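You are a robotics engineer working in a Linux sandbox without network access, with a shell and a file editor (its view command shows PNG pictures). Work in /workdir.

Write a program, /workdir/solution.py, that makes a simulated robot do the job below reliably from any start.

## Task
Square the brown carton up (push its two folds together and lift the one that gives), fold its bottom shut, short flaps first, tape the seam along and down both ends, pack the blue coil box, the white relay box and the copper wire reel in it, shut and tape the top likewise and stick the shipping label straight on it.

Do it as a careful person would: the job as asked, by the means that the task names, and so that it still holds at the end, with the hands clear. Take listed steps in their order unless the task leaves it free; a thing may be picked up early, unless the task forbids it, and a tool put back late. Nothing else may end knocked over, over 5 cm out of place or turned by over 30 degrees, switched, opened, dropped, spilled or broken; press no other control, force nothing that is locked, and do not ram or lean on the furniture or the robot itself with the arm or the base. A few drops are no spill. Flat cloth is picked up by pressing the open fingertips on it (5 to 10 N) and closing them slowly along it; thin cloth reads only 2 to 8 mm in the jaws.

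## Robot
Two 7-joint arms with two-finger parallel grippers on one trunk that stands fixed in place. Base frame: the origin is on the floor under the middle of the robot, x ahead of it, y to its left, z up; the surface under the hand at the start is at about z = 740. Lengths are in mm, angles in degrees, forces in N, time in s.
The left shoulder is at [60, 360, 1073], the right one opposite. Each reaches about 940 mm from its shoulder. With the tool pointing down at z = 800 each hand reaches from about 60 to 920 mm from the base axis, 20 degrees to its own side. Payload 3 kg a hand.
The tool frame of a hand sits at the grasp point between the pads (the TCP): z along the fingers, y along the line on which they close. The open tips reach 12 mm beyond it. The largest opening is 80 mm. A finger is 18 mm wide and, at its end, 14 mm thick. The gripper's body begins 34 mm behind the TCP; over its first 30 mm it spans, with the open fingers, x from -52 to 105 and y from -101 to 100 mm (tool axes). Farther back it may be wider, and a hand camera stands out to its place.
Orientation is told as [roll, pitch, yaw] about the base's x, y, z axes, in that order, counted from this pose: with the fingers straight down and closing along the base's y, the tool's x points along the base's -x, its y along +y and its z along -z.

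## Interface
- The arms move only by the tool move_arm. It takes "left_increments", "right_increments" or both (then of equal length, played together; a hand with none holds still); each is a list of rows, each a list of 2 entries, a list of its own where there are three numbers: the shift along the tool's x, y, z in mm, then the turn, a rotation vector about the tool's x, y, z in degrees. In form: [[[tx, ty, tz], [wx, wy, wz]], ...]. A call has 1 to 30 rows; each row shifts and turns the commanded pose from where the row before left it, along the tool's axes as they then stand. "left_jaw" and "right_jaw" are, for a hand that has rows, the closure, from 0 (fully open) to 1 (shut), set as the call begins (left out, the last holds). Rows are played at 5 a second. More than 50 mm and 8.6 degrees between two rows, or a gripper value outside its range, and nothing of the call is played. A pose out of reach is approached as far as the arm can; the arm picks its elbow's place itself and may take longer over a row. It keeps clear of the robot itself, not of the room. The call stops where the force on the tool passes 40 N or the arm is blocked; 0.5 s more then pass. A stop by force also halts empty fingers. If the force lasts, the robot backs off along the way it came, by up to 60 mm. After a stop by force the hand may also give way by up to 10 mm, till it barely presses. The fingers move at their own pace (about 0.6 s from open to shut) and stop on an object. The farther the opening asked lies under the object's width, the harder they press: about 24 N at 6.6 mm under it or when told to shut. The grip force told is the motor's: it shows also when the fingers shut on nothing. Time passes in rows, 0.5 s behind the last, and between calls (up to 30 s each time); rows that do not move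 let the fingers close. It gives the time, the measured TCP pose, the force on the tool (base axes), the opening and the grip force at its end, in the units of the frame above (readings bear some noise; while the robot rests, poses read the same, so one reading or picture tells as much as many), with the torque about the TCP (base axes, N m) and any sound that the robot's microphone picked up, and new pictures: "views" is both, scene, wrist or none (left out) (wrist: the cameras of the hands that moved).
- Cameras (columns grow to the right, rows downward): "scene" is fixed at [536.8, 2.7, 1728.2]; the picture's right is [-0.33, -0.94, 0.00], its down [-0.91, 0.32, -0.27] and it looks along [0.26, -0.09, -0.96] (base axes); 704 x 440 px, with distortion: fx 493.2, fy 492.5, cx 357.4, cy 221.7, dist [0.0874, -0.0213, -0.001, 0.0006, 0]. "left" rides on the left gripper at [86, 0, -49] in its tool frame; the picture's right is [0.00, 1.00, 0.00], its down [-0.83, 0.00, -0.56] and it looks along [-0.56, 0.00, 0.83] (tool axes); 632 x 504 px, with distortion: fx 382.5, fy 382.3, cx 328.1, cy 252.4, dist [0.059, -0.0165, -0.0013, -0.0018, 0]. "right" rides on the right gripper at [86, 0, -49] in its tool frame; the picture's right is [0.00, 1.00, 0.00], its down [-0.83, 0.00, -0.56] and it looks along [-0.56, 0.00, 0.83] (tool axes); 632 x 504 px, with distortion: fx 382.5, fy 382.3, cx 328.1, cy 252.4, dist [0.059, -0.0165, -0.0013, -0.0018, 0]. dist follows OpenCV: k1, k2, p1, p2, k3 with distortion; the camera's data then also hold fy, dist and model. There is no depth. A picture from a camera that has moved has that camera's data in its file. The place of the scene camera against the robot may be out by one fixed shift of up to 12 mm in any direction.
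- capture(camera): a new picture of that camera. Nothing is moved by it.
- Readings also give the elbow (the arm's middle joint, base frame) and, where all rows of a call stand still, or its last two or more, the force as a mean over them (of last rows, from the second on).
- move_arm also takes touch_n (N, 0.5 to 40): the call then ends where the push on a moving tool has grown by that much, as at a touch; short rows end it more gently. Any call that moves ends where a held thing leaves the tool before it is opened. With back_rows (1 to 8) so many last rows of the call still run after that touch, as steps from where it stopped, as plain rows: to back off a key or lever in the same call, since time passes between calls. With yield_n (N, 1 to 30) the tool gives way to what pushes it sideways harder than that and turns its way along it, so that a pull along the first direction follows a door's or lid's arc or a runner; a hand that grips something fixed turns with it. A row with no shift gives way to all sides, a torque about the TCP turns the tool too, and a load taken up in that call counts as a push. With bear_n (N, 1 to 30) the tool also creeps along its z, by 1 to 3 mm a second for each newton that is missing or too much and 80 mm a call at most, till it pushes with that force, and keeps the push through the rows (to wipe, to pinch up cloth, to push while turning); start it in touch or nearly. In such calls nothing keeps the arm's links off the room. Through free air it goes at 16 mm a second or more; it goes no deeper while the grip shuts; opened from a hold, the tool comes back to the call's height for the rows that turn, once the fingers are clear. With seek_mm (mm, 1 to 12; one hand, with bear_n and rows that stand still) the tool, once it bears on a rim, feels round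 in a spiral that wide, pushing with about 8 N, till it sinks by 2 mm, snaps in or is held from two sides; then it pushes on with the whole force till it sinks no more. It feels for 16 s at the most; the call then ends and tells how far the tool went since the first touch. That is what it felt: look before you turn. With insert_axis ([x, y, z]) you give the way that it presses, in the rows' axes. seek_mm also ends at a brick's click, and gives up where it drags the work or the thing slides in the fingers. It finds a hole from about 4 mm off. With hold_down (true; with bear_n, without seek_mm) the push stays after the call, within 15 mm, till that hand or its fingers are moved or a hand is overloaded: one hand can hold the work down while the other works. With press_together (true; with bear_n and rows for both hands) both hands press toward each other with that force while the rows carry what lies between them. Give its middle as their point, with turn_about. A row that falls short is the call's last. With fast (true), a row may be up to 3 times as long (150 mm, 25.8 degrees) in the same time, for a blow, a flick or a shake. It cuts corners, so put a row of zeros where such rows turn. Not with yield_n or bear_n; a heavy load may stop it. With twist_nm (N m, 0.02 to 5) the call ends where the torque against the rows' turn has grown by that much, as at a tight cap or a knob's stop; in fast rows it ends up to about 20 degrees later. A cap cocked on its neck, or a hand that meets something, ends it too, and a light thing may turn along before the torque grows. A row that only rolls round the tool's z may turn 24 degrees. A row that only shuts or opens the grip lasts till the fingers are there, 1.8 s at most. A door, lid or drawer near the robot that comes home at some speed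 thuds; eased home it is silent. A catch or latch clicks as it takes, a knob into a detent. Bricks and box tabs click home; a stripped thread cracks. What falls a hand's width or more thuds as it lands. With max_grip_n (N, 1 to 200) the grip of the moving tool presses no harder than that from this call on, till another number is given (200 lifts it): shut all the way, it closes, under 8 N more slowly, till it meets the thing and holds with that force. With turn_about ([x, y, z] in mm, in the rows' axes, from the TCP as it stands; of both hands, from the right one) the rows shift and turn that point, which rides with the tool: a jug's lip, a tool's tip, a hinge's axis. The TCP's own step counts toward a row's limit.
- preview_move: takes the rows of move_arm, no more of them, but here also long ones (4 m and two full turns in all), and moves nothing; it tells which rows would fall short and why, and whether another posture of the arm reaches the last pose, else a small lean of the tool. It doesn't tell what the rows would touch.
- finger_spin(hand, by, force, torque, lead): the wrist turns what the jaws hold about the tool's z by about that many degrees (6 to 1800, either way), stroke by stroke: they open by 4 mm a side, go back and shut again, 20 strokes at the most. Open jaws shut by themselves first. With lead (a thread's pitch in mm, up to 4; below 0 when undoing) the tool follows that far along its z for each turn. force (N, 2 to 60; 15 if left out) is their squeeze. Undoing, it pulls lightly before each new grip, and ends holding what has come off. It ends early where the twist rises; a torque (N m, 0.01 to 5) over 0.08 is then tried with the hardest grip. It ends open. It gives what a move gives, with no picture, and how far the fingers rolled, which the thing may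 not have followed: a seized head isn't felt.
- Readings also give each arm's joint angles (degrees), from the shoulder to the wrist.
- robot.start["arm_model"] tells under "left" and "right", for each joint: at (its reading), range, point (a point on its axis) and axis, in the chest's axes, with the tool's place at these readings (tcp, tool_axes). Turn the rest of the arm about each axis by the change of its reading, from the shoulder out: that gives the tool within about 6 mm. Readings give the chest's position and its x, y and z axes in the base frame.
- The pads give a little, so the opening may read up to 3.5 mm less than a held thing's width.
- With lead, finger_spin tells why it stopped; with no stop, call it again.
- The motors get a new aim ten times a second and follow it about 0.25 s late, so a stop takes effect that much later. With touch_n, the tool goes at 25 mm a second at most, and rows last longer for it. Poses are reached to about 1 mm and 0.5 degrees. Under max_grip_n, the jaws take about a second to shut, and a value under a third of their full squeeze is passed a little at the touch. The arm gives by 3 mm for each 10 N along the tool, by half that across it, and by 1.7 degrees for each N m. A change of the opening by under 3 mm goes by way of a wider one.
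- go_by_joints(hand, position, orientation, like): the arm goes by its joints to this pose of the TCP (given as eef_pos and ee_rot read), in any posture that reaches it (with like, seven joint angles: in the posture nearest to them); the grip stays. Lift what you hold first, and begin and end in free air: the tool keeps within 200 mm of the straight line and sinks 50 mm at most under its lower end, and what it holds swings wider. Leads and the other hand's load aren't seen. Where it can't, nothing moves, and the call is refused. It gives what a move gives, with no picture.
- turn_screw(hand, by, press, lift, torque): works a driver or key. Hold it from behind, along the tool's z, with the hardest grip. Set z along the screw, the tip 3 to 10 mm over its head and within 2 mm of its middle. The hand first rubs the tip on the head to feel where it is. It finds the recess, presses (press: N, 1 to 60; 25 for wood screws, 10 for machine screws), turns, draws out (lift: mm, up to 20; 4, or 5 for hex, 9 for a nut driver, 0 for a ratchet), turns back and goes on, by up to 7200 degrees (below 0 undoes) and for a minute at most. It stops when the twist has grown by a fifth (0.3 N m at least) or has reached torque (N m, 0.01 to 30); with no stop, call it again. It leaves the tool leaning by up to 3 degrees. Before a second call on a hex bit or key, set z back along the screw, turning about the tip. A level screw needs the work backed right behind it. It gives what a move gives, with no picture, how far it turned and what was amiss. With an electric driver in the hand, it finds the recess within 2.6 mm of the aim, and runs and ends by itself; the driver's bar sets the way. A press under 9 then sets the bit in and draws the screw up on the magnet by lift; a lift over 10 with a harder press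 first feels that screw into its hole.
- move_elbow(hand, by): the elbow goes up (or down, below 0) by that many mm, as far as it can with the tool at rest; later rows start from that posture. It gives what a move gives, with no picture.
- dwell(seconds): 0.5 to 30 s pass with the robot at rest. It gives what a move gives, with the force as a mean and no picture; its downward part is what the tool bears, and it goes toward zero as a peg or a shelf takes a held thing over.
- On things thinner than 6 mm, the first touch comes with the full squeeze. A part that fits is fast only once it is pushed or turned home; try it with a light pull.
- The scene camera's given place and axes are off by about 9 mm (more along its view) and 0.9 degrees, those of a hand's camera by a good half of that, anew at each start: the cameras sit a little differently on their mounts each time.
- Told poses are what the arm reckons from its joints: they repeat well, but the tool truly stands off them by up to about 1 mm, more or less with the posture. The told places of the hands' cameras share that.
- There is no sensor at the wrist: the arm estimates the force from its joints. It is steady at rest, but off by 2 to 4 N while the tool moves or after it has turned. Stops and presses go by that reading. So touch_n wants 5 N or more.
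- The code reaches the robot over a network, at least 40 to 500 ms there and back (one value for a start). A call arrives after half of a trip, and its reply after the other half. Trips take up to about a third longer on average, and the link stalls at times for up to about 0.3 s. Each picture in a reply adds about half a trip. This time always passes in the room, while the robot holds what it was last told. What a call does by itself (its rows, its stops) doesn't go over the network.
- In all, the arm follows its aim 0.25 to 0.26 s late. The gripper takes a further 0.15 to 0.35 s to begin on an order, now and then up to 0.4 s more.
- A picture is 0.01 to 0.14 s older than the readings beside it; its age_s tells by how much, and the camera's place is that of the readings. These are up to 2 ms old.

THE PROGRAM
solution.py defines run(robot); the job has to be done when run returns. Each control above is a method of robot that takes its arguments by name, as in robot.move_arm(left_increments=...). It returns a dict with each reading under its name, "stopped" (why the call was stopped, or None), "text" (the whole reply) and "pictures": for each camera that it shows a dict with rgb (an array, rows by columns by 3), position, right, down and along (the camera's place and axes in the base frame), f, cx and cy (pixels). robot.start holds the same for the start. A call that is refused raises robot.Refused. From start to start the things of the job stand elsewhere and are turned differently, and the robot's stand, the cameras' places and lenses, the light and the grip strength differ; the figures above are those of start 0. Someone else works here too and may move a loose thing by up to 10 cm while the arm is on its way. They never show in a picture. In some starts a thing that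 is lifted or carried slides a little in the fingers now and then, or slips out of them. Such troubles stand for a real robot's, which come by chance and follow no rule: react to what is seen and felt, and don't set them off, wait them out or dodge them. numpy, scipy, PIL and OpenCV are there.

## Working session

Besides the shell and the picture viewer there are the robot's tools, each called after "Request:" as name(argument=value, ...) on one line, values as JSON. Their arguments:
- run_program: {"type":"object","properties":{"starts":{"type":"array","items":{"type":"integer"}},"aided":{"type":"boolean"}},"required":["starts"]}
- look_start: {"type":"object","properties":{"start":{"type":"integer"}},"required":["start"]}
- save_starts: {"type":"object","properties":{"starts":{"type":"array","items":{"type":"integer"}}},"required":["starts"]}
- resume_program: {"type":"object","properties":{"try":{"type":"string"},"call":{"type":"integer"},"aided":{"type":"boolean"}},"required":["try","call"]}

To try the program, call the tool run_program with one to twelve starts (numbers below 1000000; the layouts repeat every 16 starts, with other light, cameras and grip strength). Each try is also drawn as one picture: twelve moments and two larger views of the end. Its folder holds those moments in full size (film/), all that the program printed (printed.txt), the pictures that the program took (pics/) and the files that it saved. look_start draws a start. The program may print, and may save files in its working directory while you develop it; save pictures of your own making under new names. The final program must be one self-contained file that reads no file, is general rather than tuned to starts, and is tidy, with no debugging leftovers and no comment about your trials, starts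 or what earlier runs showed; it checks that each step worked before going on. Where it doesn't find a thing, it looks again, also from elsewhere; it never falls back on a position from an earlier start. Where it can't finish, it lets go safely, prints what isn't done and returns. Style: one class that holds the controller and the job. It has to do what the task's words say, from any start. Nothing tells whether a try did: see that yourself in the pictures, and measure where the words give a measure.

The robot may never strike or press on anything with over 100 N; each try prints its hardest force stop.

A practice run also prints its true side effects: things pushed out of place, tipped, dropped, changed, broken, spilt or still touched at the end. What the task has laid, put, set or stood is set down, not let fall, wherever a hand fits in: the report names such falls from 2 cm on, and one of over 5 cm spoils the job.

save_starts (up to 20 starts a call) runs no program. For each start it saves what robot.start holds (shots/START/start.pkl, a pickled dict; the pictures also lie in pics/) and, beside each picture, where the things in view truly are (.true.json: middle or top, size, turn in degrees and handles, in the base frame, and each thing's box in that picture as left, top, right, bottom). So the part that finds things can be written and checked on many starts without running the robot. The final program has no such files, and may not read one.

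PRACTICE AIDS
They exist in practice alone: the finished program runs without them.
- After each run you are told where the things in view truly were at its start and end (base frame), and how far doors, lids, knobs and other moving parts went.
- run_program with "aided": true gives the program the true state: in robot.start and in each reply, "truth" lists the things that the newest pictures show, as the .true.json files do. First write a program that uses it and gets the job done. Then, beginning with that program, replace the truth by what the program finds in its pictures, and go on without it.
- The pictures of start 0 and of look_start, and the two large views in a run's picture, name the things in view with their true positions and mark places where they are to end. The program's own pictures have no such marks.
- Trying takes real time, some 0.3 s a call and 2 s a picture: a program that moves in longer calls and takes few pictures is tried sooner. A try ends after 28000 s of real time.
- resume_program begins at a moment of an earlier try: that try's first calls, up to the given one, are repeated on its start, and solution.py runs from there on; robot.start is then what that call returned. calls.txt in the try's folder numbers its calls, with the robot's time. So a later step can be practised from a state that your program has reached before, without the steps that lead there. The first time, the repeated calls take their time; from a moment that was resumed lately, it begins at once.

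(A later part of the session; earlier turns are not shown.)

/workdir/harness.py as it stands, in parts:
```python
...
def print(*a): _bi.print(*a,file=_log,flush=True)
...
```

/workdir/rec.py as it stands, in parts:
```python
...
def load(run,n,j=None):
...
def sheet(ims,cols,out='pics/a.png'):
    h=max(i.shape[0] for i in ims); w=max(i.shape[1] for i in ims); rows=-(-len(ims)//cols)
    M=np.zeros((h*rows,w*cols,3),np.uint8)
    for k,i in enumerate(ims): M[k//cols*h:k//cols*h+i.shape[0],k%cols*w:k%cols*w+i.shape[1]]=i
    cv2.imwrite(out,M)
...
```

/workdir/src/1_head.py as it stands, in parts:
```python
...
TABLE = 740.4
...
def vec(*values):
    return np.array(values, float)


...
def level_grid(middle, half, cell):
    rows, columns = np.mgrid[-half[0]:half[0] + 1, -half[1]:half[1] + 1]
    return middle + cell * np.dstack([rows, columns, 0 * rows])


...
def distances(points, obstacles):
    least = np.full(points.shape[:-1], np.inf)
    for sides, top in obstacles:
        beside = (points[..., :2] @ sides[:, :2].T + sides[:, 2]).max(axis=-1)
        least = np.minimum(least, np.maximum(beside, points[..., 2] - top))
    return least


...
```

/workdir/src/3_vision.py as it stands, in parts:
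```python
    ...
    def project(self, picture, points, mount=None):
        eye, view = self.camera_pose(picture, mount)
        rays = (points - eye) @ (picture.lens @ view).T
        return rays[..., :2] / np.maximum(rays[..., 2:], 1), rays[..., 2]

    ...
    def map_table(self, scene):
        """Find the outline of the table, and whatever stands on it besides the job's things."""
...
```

```bash
cd /workdir; ./show.py 050_start8 -a 48-80 | cut -c1-200; grep "carton lying" runs/050_start8/log.txt | cut -c1-110 | tail -n +3|head -8;  grep "carton lying" runs/050_start0/log.txt | cut -c1-110 | tail -n +3|head -8; python3 -c "
import pickle
m=pickle.load(open('shots/0/start.pkl','rb'))['arm_model']
for h in('left','right'): print(h,[(j['range']) for j in m[h]['joints']] if 'joints' in m[h] else m[h].keys())"
```

```text
--- 050_start8
 48 127.6 shift_good>rise l[617 466 961] e1.0 F[0 1 -2] w66.7
== 2 square the up call 48 t 127.6 cpu 21
 49 133.5 square_up>view_l[608 81 1102] e0.8 F[-3 -1 -4] w66.7 r[608 -322 1101] e1.1 F[2 0 1] w72.4 PIC
 lying srl [709 -199 6 2 0 0 0 0] sc0.94 sh0.99 err [0.7 1.3 -0.2] bbf=0 btf=0 fbf=0 ftf=0 lbf=0 ltf=0 lw=2
 50 137.3 drag_carton>drag r[717 -274 789] e0.8 F[3 0 0] w80.1
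 51 138.9 drag_carton>drag r[718 -274 764] e7.8 F[-2 -4 17] w80.1
 52 140.5 drag_carton>drag r[695 -236 764] e8.9 F[3 -7 16] w79.6
 53 142.1 drag_carton>drag r[691 -235 923] e1.4 F[3 0 0] w80.1
 54 144.4 square_up>view_l[608 81 1102] e0.9 F[-3 -1 -3] w66.7 r[607 -322 1100] e1.3 F[2 -1 -1] w80.1 PIC
 lying srl [682 -161 8 2 0 0 0 0] sc0.91 sh0.99 err [0.1 -0 -0.2] bbf=0 btf=0 fbf=0 ftf=0 lbf=0 ltf=0 lw=2
 55 150.3 square_up>pop_open l[664 -31 779] e1.5 F[-3 -1 -4] w55.7 r[721 -440 777] e0.9 F[3 0 2] w56.1
 56 151.4 square_up>pop_open l[665 -33 755] e1.7 F[-3 -1 -2] w55.7 r[721 -437 754] e1.0 F[3 -1 3] w56.1
 57 153.4 square_up>pop_open l[669 -44 755] e9.9 F[-8 21 1] w55.9 r[719 -429 755] e12.6 F[7 -22 0] w56.1
 58 155.4 square_up>pop_open r[719 -426 780] e10.1 F[7 -20 0] w56.1
 59 157.0 square_up>pop_open l[668 -43 754] e4.6 F[-4 8 -1] w55.9 r[718 -420 800] e6.2 F[5 -12 0] w56.1
 60 159.7 square_up>pop_open r[714 -386 856] e4.9 F[5 -10 4] w56.1
 61 160.9 square_up>pop_open l[666 -39 756] e2.3 F[-3 3 -4] w55.7
 62 163.5 square_up>pop_open r[709 -356 879] e2.6 F[4 -5 3] w56.1
 63 166.2 square_up>pop_open r[721 -438 803] e0.9 F[4 0 1] w56.1
 64 168.0 square_up>pop_open l[662 -10 932] e2.0 F[-3 -1 -4] w55.7 r[721 -440 933] e1.0 F[5 -2 0] w56.1
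 65 172.8 square_up>view_l[608 81 1102] e1.3 F[-3 -1 -3] w55.7 r[607 -322 1101] e0.7 F[3 0 -1] w56.1 PIC
 lying srl [682 -164 8 21 0 0 0 0] sc0.59 sh0.97 err [0.2 0.5 -0] bbf=0 btf=0 fbf=0 ftf=0 lbf=0 ltf=0 lw=20 rtf=0
 66 176.3 square_up>overfold l[663 -30 776] e0.4 F[-3 -1 -3] w55.7 r[717 -408 833] e1.1 F[3 0 0] w49.9
 67 177.5 square_up>overfold l[664 -33 755] e1.2 F[-3 -1 -2] w55.7 r[716 -400 806] e1.1 F[3 -1 2] w49.9
 68 178.7 square_up>overfold l[665 -41 755] e2.3 F[-4 4 -4] w55.7 r[715 -388 805] e3.1 F[4 -5 2] w50.4
 69 182.0 square_up>overfold l[665 -39 755] e1.5 F[-3 4 -6] w55.7 r[702 -298 896] e4.9 F[2 -6 6] w50.6
 70 183.6 square_up>overfold r[700 -279 901] e8.1 F[4 -12 9] w50.8
 71 186.2 square_up>overfold l[636 171 1003] e1.1 F[-3 -1 -3] w55.7
 73 193.7 square_up>overfold r[681 -158 863] e0.7 F[3 -1 0] w49.9
 74 197.0 square_up>overfold r[700 -292 898] e0.7 F[2 0 2] w49.9
 75 198.2 square_up>overfold r[704 -322 997] e0.5 F[2 -1 0] w49.9
 76 200.6 square_up>view_l[608 81 1103] e1.8 F[-2 -1 -3] w55.7 r[607 -321 1101] e0.4 F[2 0 0] w49.9 PIC
 lying srl [668 -78 8 26 0 0 0 0] sc0.83 sh0.99 err [-0.4 0.9 0.4] bbf=0 btf=0 fbf=0 lbf=0 ltf=0 lw=26 rbf=0 rtf=0
 77 204.0 square_up>overfold l[648 56 776] e1.0 F[-3 0 -3] w55.7 r[703 -317 847] e0.8 F[3 0 1] w49.9
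 78 205.2 square_up>overfold l[649 54 755] e1.6 F[-3 -1 -2] w55.7 r[702 -308 819] e0.9 F[2 -1 1] w49.9
 79 206.4 square_up>overfold l[650 46 755] e3.0 F[-3 3 -3] w55.7 r[700 -296 818] e2.4 F[2 -7 3] w50.4
 80 209.7 square_up>overfold l[650 48 756] e2.1 F[-3 3 -5] w55.7 r[688 -210 896] e4.5 F[3 -6 8] w51.0
      carton lying srl [ 709 -199    6    2    0    0    0    0] sc0.94 sh0.99 err [ 0.7  1.3 -0.2] bbf=0 btf=
      carton lying srl [ 682 -161    8    2    0    0    0    0] sc0.91 sh0.99 err [ 0.1 -0.  -0.2] bbf=0 btf=
      carton lying srl [ 682 -164    8   21    0    0    0    0] sc0.59 sh0.97 err [ 0.2  0.5 -0. ] bbf=0 btf=
      carton lying srl [668 -78   8  26   0   0   0   0] sc0.83 sh0.99 err [-0.4  0.9  0.4] bbf=0 btf=0 fbf=0 
      carton lying srl [654   3   9  29   0   0   0   0] sc0.88 sh0.99 err  bbf=0 btf=0 fbf=0 ftf=0 lbf=0 ltf=
      carton lying srl [639  80   9  30   0   0   0   0] sc0.90 sh0.99 err  bbf=0 btf=0 fbf=0 ftf=0 lbf=0 ltf=
      carton lying srl [618  74   9  77   0   0   0   0] sc0.51 sh0.42 err [-21.7  -2.2  -0.1] bbf=0 btf=0 fbf
      carton lying srl [618  74   9  77   0   0   0   0] sc0.51 sh0.42 err [-21.7  -2.2  -0.1] bbf=0 btf=0 fbf
      carton lying srl [ 741 -121    0    2    0    0    0    0] sc0.95 sh0.99 err [ 0.9 -1.3 -0.4] bbf=0 btf=
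      carton lying srl [ 683 -101    8    2    0    0    0    0] sc0.92 sh0.99 err [ 0.3 -1.5 -0.5] bbf=0 btf=
      carton lying srl [ 683 -105    7   21    0    0    0    0] sc0.60 sh0.97 err [ 0.4 -0.4 -0.6] bbf=0 btf=
      carton lying srl [673 -25   7  27   0   0   0   0] sc0.80 sh0.99 err [ 0.3 -0.3 -0.7] bbf=0 btf=0 fbf=0 
      carton lying srl [661  59   7  32   0   0   0   0] sc0.83 sh0.99 err [ 1.3 -1.5 -0. ] bbf=0 btf=0 fbf=0 
      carton lying srl [655 119   5  35   0   0   0   0] sc0.82 sh0.96 err  bbf=0 btf=0 fbf=0 ftf=0 lbf=0 ltf=
      carton lying srl [655 119   5  35   0   0   0   0] sc0.92 sh0.96 err  bbf=0 btf=0 fbf=0 ftf=0 lbf=0 ltf=
      carton lying srl [655 119   5  35   0   0   0   0] sc0.92 sh0.96 err  bbf=0 btf=0 fbf=0 ftf=0 lbf=0 ltf=
left dict_keys(['at', 'range', 'point', 'axis', 'slides', 'tcp', 'tool_axes'])
right dict_keys(['at', 'range', 'point', 'axis', 'slides', 'tcp', 'tool_axes'])
```

View /workdir/runs/050_start8/film.png

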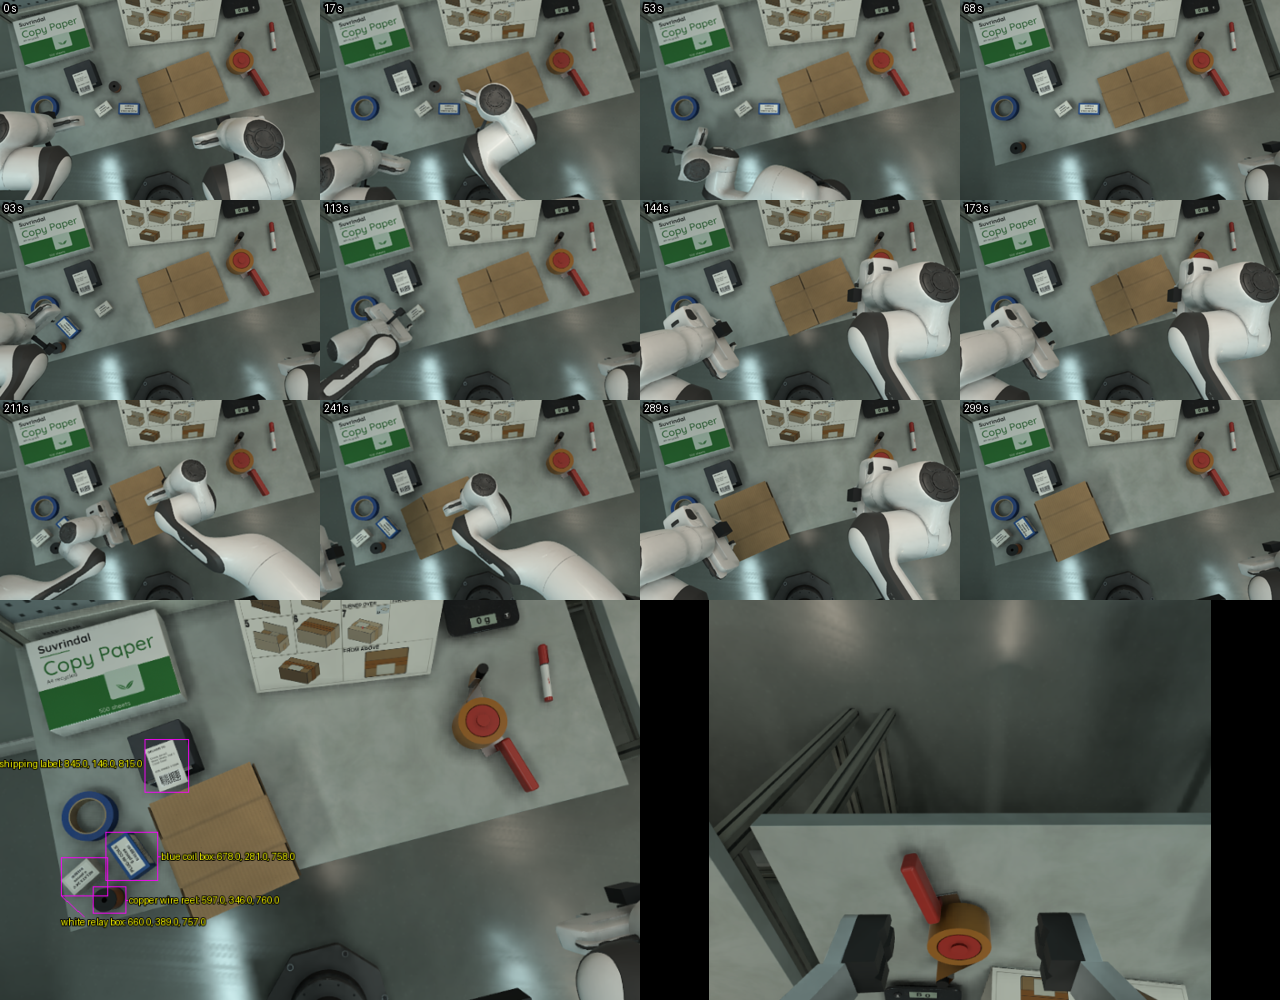

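```bash
cd /workdir; grep -n "^def run" -A60 runs/019_start9/solution.py | cut -c1-260; cut -c1-250 runs/019_start9/log.txt | tail -32; python3 -c "
import pickle
m=pickle.load(open('shots/0/start.pkl','rb'))['arm_model']
for h in('left','right'): print(h,m[h]['range'],m[h]['axis'],m[h]['point'])"
```

```text
4:def run(robot):
5-    j=J(robot); j.snap(); j.angles()
6-    c=j.truth['brown carton']; a=np.radians(c['yaw']+90)
7-    u=V(np.cos(a),np.sin(a),0); w=np.cross(Z,u)
8-    def RL(t): return frame(turn(u,-t)@-Z,w)
9-    O=V(*c['centre'][:2],740); th=j.truth['brown carton left wall']['now']
10-    B=O-w*110+Z*3.5; g=50
11-    def Rv(t,rad=0,lat=0):
12-        al=np.interp(t,[90,150],[15,0]); R=frame(turn(u,al)@-Z,-u)
13-        ta=np.radians(t); aa=np.radians(al)
14-        d=-np.cos(ta)*w+np.sin(ta)*Z; C=B+150*d; drop=g*np.sin(aa)
15-        if t<90-al: off=-3.5*np.sin(ta)-drop*np.tan(aa)*-1
16-        else: off=-3.5/np.sin(ta)+(drop-3.5)/np.tan(ta)
17-        off=max(off,-25)
18-        tipR=C+Z*(3.5-drop)+w*(off+lat)-d*rad
19-        return tip(tipR,R,(0,-g/2,12))
20-    K=(-9,0,12); L=O+w*113.5+Z*4
21-    j.move(left=[tip(L+w*15+Z*100,RL(0),K),tip(L+w*10,RL(0),K)],right=[(Rv(th,-10,-10)[0]+Z*50,Rv(th)[1]),Rv(th,-3,-8)],right_jaw=1-g/80); j.angles()
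22-    j.move(left=tip(L-w*2,RL(12),K),right=Rv(th,2,2),step=5,hold=2); j.angles()
23-    j.move(left=tip(L-w*1+Z*4,RL(24),K),right=[Rv(t,3,2) for t in(60,66,72)],step=10,hold=2); j.angles()
24-    j.move(right=[Rv(t,6,1) for t in(77,82)],step=10,hold=2); j.angles()
25-    j.move(left=[tip(L+w*20+Z*10,RL(24),K),tip(L+w*70+Z*150,RL(24),K),tip(L+w*250+Z*250,RL(0),K)]); j.angles()
26-    for t in (95,110,125,140,155,165,172):
27-        j.move(right=[Rv(x,6) for x in(t-8,t-4,t)],step=10,hold=2); j.angles()
28-    j.snap()
29-    for t in (150,120,100,90,80):
30-        j.move(right=[Rv(x,0) for x in(t+10,t)],step=15,hold=1); j.angles()
31-    p,R=j.cmd['right']; j.move(right=(p+Z*100-w*30,R)); j.angles()
32-    j.snap()
79.3  r at [ 726.8 -349.7  896.6] err [ 1.1 -1.1  4.7] 0.5 F [ 1.7 -2.6 10. ] w 50.3  
    C[706.0, -217.0, 744.0] y-81 t1 bbf=0 btf=0 bw=105 fbf=0 lbf=0 ltf=0 lw=74 rbf=0 rtf=0 rw=74
81.1  r at [ 724.1 -330.9  901.6] err [ 1.9 -4.1  6.9] 0.6 F [ 2.3 -7.1 13. ] w 51.4  
    C[707.0, -221.0, 743.0] y-81 t1 bbf=0 btf=0 bw=97 fbf=0 lbf=0 ltf=0 lw=82 rbf=0 rtf=0 rw=82
84.7  l at [ 646.3  149.  1006.7] err [-0.4 -0.9  0.7] 0.2 F [-1.7 -0.4 -2.6] w 55.9  
    C[707.0, -221.0, 742.0] y-81 t0 bbf=0 btf=0 bw=96 fbf=0 ftf=0 lw=83 rbf=0 rtf=0 rw=83
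86.5  r at [ 718.8 -296.9  901.8] err [1.2 0.4 5.6] 0.6 F [ 0.2  0.3 10.2] w 52.5  
    C[707.0, -221.0, 742.0] y-81 t0 bbf=0 btf=0 bw=84 fbf=0 ftf=0 lbf=0 lw=95 rbf=0 rtf=0 rw=95
88.4  r at [ 713.  -260.3  894.8] err [1.1 1.  5. ] 0.7 F [1.3 1.6 9.2] w 51.1  
    C[707.0, -221.0, 742.0] y-81 t0 bbf=0 btf=0 bw=69 fbf=0 ftf=0 lbf=0 lw=110 rbf=0 rtf=0 rw=110
90.6  r at [ 707.2 -227.2  876.4] err [0.7 0.2 2.2] 0.7 F [1.3 1.6 6.3] w 50.3  
    C[707.0, -224.0, 742.0] y-81 t0 bbf=0 btf=0 bw=53 fbf=0 ftf=0 lbf=0 lw=126 rbf=0 rtf=0 rw=126
92.9  r at [ 705.7 -200.3  863.6] err [ 4.  -2.9 13.1] 1.0 F [-1.4 -6.6 22.6] w 48.8  
    C[708.0, -215.0, 742.0] y-81 t0 bbf=0 btf=0 bw=45 fbf=0 ftf=0 lbf=0 lw=135 rbf=0 rtf=0 rw=135
94.0  r at [ 707.7 -191.9  864.3] err [  9.7 -18.1  44.4] 3.0 F [0.6 0.  5.7] w 51.4 stopped in row 3 (right hand): the force on the tool passed its limit at 48 N (the readings are from after the 
    C[711.0, -206.0, 742.0] y-81 t0 bbf=0 btf=0 bw=45 fbf=0 ftf=0 lbf=0 lw=135 rbf=0 rtf=0 rw=135
95.4  r at [ 709.1 -189.2  864.5] err [ 12.5 -24.2  68.2] 2.9 F [ 0.5 -0.3  7.5] w 48.5 stopped in row 4 (right hand): the force on the tool passed its limit at 45 N (the readings are from after the 
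    C[712.0, -204.0, 742.0] y-81 t0 bbf=0 btf=0 bw=45 fbf=0 ftf=0 lbf=0 lw=135 rbf=0 rtf=0 rw=135
96.8  r at [ 710.9 -186.2  864.4] err [ 14.9 -24.8  85.4] 3.0 F [4.9 3.  7.1] w 48.8 stopped in row 4 (right hand): the force on the tool passed its limit at 48 N (the readings are from after the 
    C[714.0, -201.0, 742.0] y-80 t0 bbf=0 btf=0 bw=45 fbf=0 ftf=0 lbf=0 lw=135 rbf=0 rtf=0 rw=135
98.3  r at [ 712.  -182.   864.7] err [13.9 -7.4 30.7] 3.1 F [1.5 3.  7.5] w 48.8 stopped in row 4 (right hand): the force on the tool passed its limit at 49 N (the readings are from after the 
    C[716.0, -197.0, 742.0] y-80 t0 bbf=0 btf=0 bw=45 fbf=0 ftf=0 lbf=0 ltf=0 lw=135 rbf=0 rtf=0 rw=135
100.1  r at [ 707.8 -235.7  884.6] err [ 0.1 -0.3 -0.9] 0.3 F [2.7 2.  1.4] w 48.8  
    C[706.0, -220.0, 742.0] y-80 t0 bbf=0 btf=0 bw=58 fbf=0 ftf=0 lbf=0 ltf=0 lw=121 rbf=0 rtf=0 rw=121
101.8  r at [ 715.5 -283.7  900.8] err [ 0.   0.5 -0.2] 0.4 F [2.4 4.  3.9] w 48.8  
    C[706.0, -221.0, 742.0] y-80 t0 bbf=0 btf=0 bw=78 fbf=0 ftf=0 lbf=0 ltf=0 lw=101 rbf=0 rtf=0 rw=101
103.2  r at [ 719.4 -309.2  902.8] err [-0.1  0.1  0.7] 0.3 F [1.9 2.1 5. ] w 48.8  
    C[706.0, -221.0, 742.0] y-80 t0 bbf=0 btf=0 bw=88 fbf=0 ftf=0 lbf=0 ltf=0 lw=92 rbf=0 rtf=0 rw=92
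104.6  r at [ 723.1 -334.2  901.4] err [-0.2 -0.7  1.6] 0.1 F [2.3 2.7 7.2] w 48.8  
    C[706.0, -221.0, 742.0] y-80 t0 bbf=0 btf=0 bw=97 fbf=0 ftf=0 lbf=0 ltf=0 lw=82 rbf=0 rtf=0 rw=82
105.9  r at [ 727.1 -362.  1000.2] err [-0.9  1.1  0.4] 0.4 F [1.7 2.7 1.4] w 48.5  
    C[706.0, -221.0, 742.0] y-80 t0 bbf=0 btf=0 bw=97 fbf=0 ftf=0 lbf=0 ltf=0 lw=82 rbf=0 rtf=0 rw=82
left [[-164.0, 164.0], [-99.0, 99.0], [-164.0, 164.0], [6.0, 174.0], [-164.0, 164.0], [-33.0, 179.0], [-209.0, 119.0]] [[0.0, 0.0, -1.0], [0.2541, 0.9672, 0.0], [0.1738, -0.0457, -0.9837], [0.3346, 0.9422, 0.0154], [-0.8279, 0.2862, 0.4823], [0.3268, 0.9451, 0.0002], [0.0004, -0.0004, 1.0]] [[60.0, 360.0, 0.0], [60.0, 360.0, 0.0], [5.1, 374.4, 310.9], [81.5, 347.0, 325.6], [436.6, 222.8, 212.7], [436.6, 222.8, 212.7], [519.7, 194.1, 105.6]]
right [[-164.0, 164.0], [-99.0, 99.0], [-164.0, 164.0], [6.0, 174.0], [-164.0, 164.0], [-33.0, 179.0], [-209.0, 119.0]] [[0.0, 0.0, 1.0], [-0.0916, 0.9958, 0.0], [0.1662, 0.0153, 0.986], [-0.112, 0.9937, 0.0035], [0.7528, 0.0872, -0.6524], [-0.1155, 0.9933, -0.0005], [-0.0003, -0.0006, -1.0]] [[60.0, -360.0, 0.0], [60.0, -360.0, 0.0], [112.5, -355.2, 311.6], [193.4, -346.0, 297.8], [535.9, -306.7, 109.8], [535.9, -306.7, 109.8], [623.3, -296.6, 2.8]]
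```

```bash
cd /workdir; ./show.py 050_start8 -a 5-47 | cut -c1-150 | grep -v "rise\|park"; cat > mtest.py <<'E'
from rec import *
ims=[]
for run in sys.argv[1:]:
    j=load(run,1); cp=pickle.load(open('runs/%s/cp1.pkl'%run,'rb')); vars(j).update(cp); P=j.pictures['scene']; j.map_table(P)
    g=level_grid(vec(760,-100,TABLE),(110,280),3.0); px=np.float32(j.project(P,g)[0]); im=cv2.remap(P.rgb[:,:,::-1],px,None,cv2.INTER_LINEAR)
    def q(p): return (int((p[1]+100)/3+280),int((p[0]-760)/3+110))
    cv2.rectangle(im,q(j.table[0]),q(j.table[1]),(0,255,0)); cv2.line(im,q((570,-900)),q((570,700)),(0,0,255))
    im[abs(distances(g,j.clutter))<2]=(0,255,255); ims.append(im[::-1,::-1]); print(run,j.table)
sheet(ims,2)
E
python3 mtest.py 050_start{0,4,8,13} 049_start{6,9} 2>&1 | tail -7
```

```text
--- 050_start8
 7 42.0 shift_good>pick r[748 -6 876] e1.0 F[-2 1 -1] w71.9 PIC
 spot reel R [803.6 26 0] sc0.92 sh0.93 err [-1.4 -0 0]
 8 43.3 shift_good>pick r[779 11 817] e1.5 F[-2 1 -2] w71.9 PIC
 spot reel R [803.7 26 0] sc0.77 sh0.85 err [-1.3 -0 0]
 9 45.8 shift_good>pick r[799 22 777] e1.2 F[0 0 2] w71.9
 10 47.5 pick>grip r[799 22 777] e1.0 F[0 0 1] w49.5
 12 53.5 shift_good>set_down r[597 323 803] e1.8 F[0 0 -2] w49.5 T-0.11 el1064
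 13 55.0 shift_good>set_down r[597 323 778] e1.6 F[0 0 -2] w49.5 T0.10 el1042
 14 57.6 set_down>grip r[597 323 778] e1.6 F[0 0 -1] w72.4 T0.11 el1042
 15 58.9 shift_good>set_down r[568 274 876] e1.4 F[1 0 -1] w72.4 PIC
 spot reel R None err None [601 330 91]
 spot reel S [599.6 326 -0] sc0.67 sh0.83 err [-1.4 -4 -0]
Trying to make room: the reel isn't where it was
 site [680 -160 8] room 23 spare 40 table (array([440., -848]), array([1080., 444])) clutter 6
 21 75.6 shift_good>pick l[689 -14 891] e2.0 F[0 0 1] w73.9 LIM7=113 PIC
 spot blue L [689.1 -13.3 74.4] sc0.75 sh0.94 err [1.1 0.7 0.4]
 22 76.9 shift_good>pick l[689 -14 821] e2.0 F[0 0 1] w73.9 LIM7=114 PIC
 spot blue L [689.4 -13.9 74.4] sc0.71 sh0.95 err [1.4 0.1 0.4]
 23 79.4 shift_good>pick l[690 -14 776] e2.0 F[0 -1 0] w73.9 LIM7=113
 24 81.7 pick>grip l[690 -14 777] e2.4 F[0 -1 0] w50.2 LIM7=113
 26 86.3 shift_good>set_down l[676 270 800] e1.2 F[-1 0 -1] w50.4
 27 87.9 shift_good>set_down l[676 270 776] e2.1 F[0 0 1] w50.4
 28 89.7 set_down>grip l[676 270 776] e1.6 F[0 0 1] w74.4
 29 90.8 shift_good>set_down l[675 271 891] e1.5 F[0 1 -1] w74.4 PIC
 spot blue L [676.9 269.3 29.8] sc0.74 sh0.94 err [-0.1 -0.7 -0.2]
 32 95.3 move_one>nudge_good l[717 98 963] e1.5 F[-1 0 -2] w80.1 PIC
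 spot white L [716.4 98.5 -67] sc0.62 sh0.92 err [-0.6 -0.5 0]
 33 97.4 nudge_good>drag l[718 98 812] e1.6 F[-1 0 -2] w4.0
 34 99.0 nudge_good>drag l[718 98 787] e4.8 F[1 1 4] w4.0
 35 100.5 nudge_good>drag l[710 136 787] e5.0 F[0 -2 5] w3.7
 36 102.1 nudge_good>drag l[710 138 948] e2.1 F[0 1 -2] w4.0
 spot white S [707.9 134.7 -64.5] sc0.59 sh0.80 err [-1.1 -1.3 -0.5]
 39 111.5 shift_good>pick l[671 214 866] e1.4 F[1 2 1] w67.5 PIC
 spot white L [709.5 137.1 -64.5] sc0.58 sh0.94 err [0.5 1.1 -0.5]
 40 112.8 shift_good>pick l[689 181 809] e1.9 F[1 1 1] w67.5 PIC
 spot white L [710.1 137.4 -64.1] sc0.60 sh0.89 err [1.1 1.4 -0.1]
 41 115.4 shift_good>pick l[701 158 771] e1.2 F[-1 -1 0] w67.5
 42 117.2 pick>grip l[701 158 771] e1.4 F[-1 -1 0] w44.7
 44 121.8 shift_good>set_down l[650 409 796] e1.1 F[-1 -1 0] w44.7
 45 123.4 shift_good>set_down l[650 410 772] e1.9 F[-2 -1 -2] w44.7
 46 125.2 set_down>grip l[650 409 772] e1.6 F[-1 -1 -1] w66.7
 47 126.3 shift_good>set_down l[616 466 865] e0.8 F[-1 -1 -1] w66.7 PIC
 spot white L [660.7 390 -61.3] sc0.36 sh0.94 err [0.7 1 -0.3]
050_start8 (array([ 440., -848.]), array([1080.,  444.]))
050_start13 (array([ 600., -864.]), array([1080.,  396.]))
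Traceback (most recent call last):
  File "/workdir/mtest.py", line 4, in <module>
    j=load(run,1); cp=pickle.load(open('runs/%s/cp1.pkl'%run,'rb')); vars(j).update(cp); P=j.pictures['scene']; j.map_table(P)
                                  ~~~~^^^^^^^^^^^^^^^^^^^^^^^^^^^^
FileNotFoundError: [Errno 2] No such file or directory: 'runs/049_start6/cp1.pkl'
```

```bash
cd /workdir; sed -i "s#'runs/%s/cp1.pkl'%run#glob.glob('runs/%s/cp*1.pkl'%run)[0]#; s#sheet(ims,2)#sheet(ims,2)#" mtest.py; python3 mtest.py 050_start{0,4,8,13} 049_start{6,9} >/dev/null
```

```text
(no output)
```

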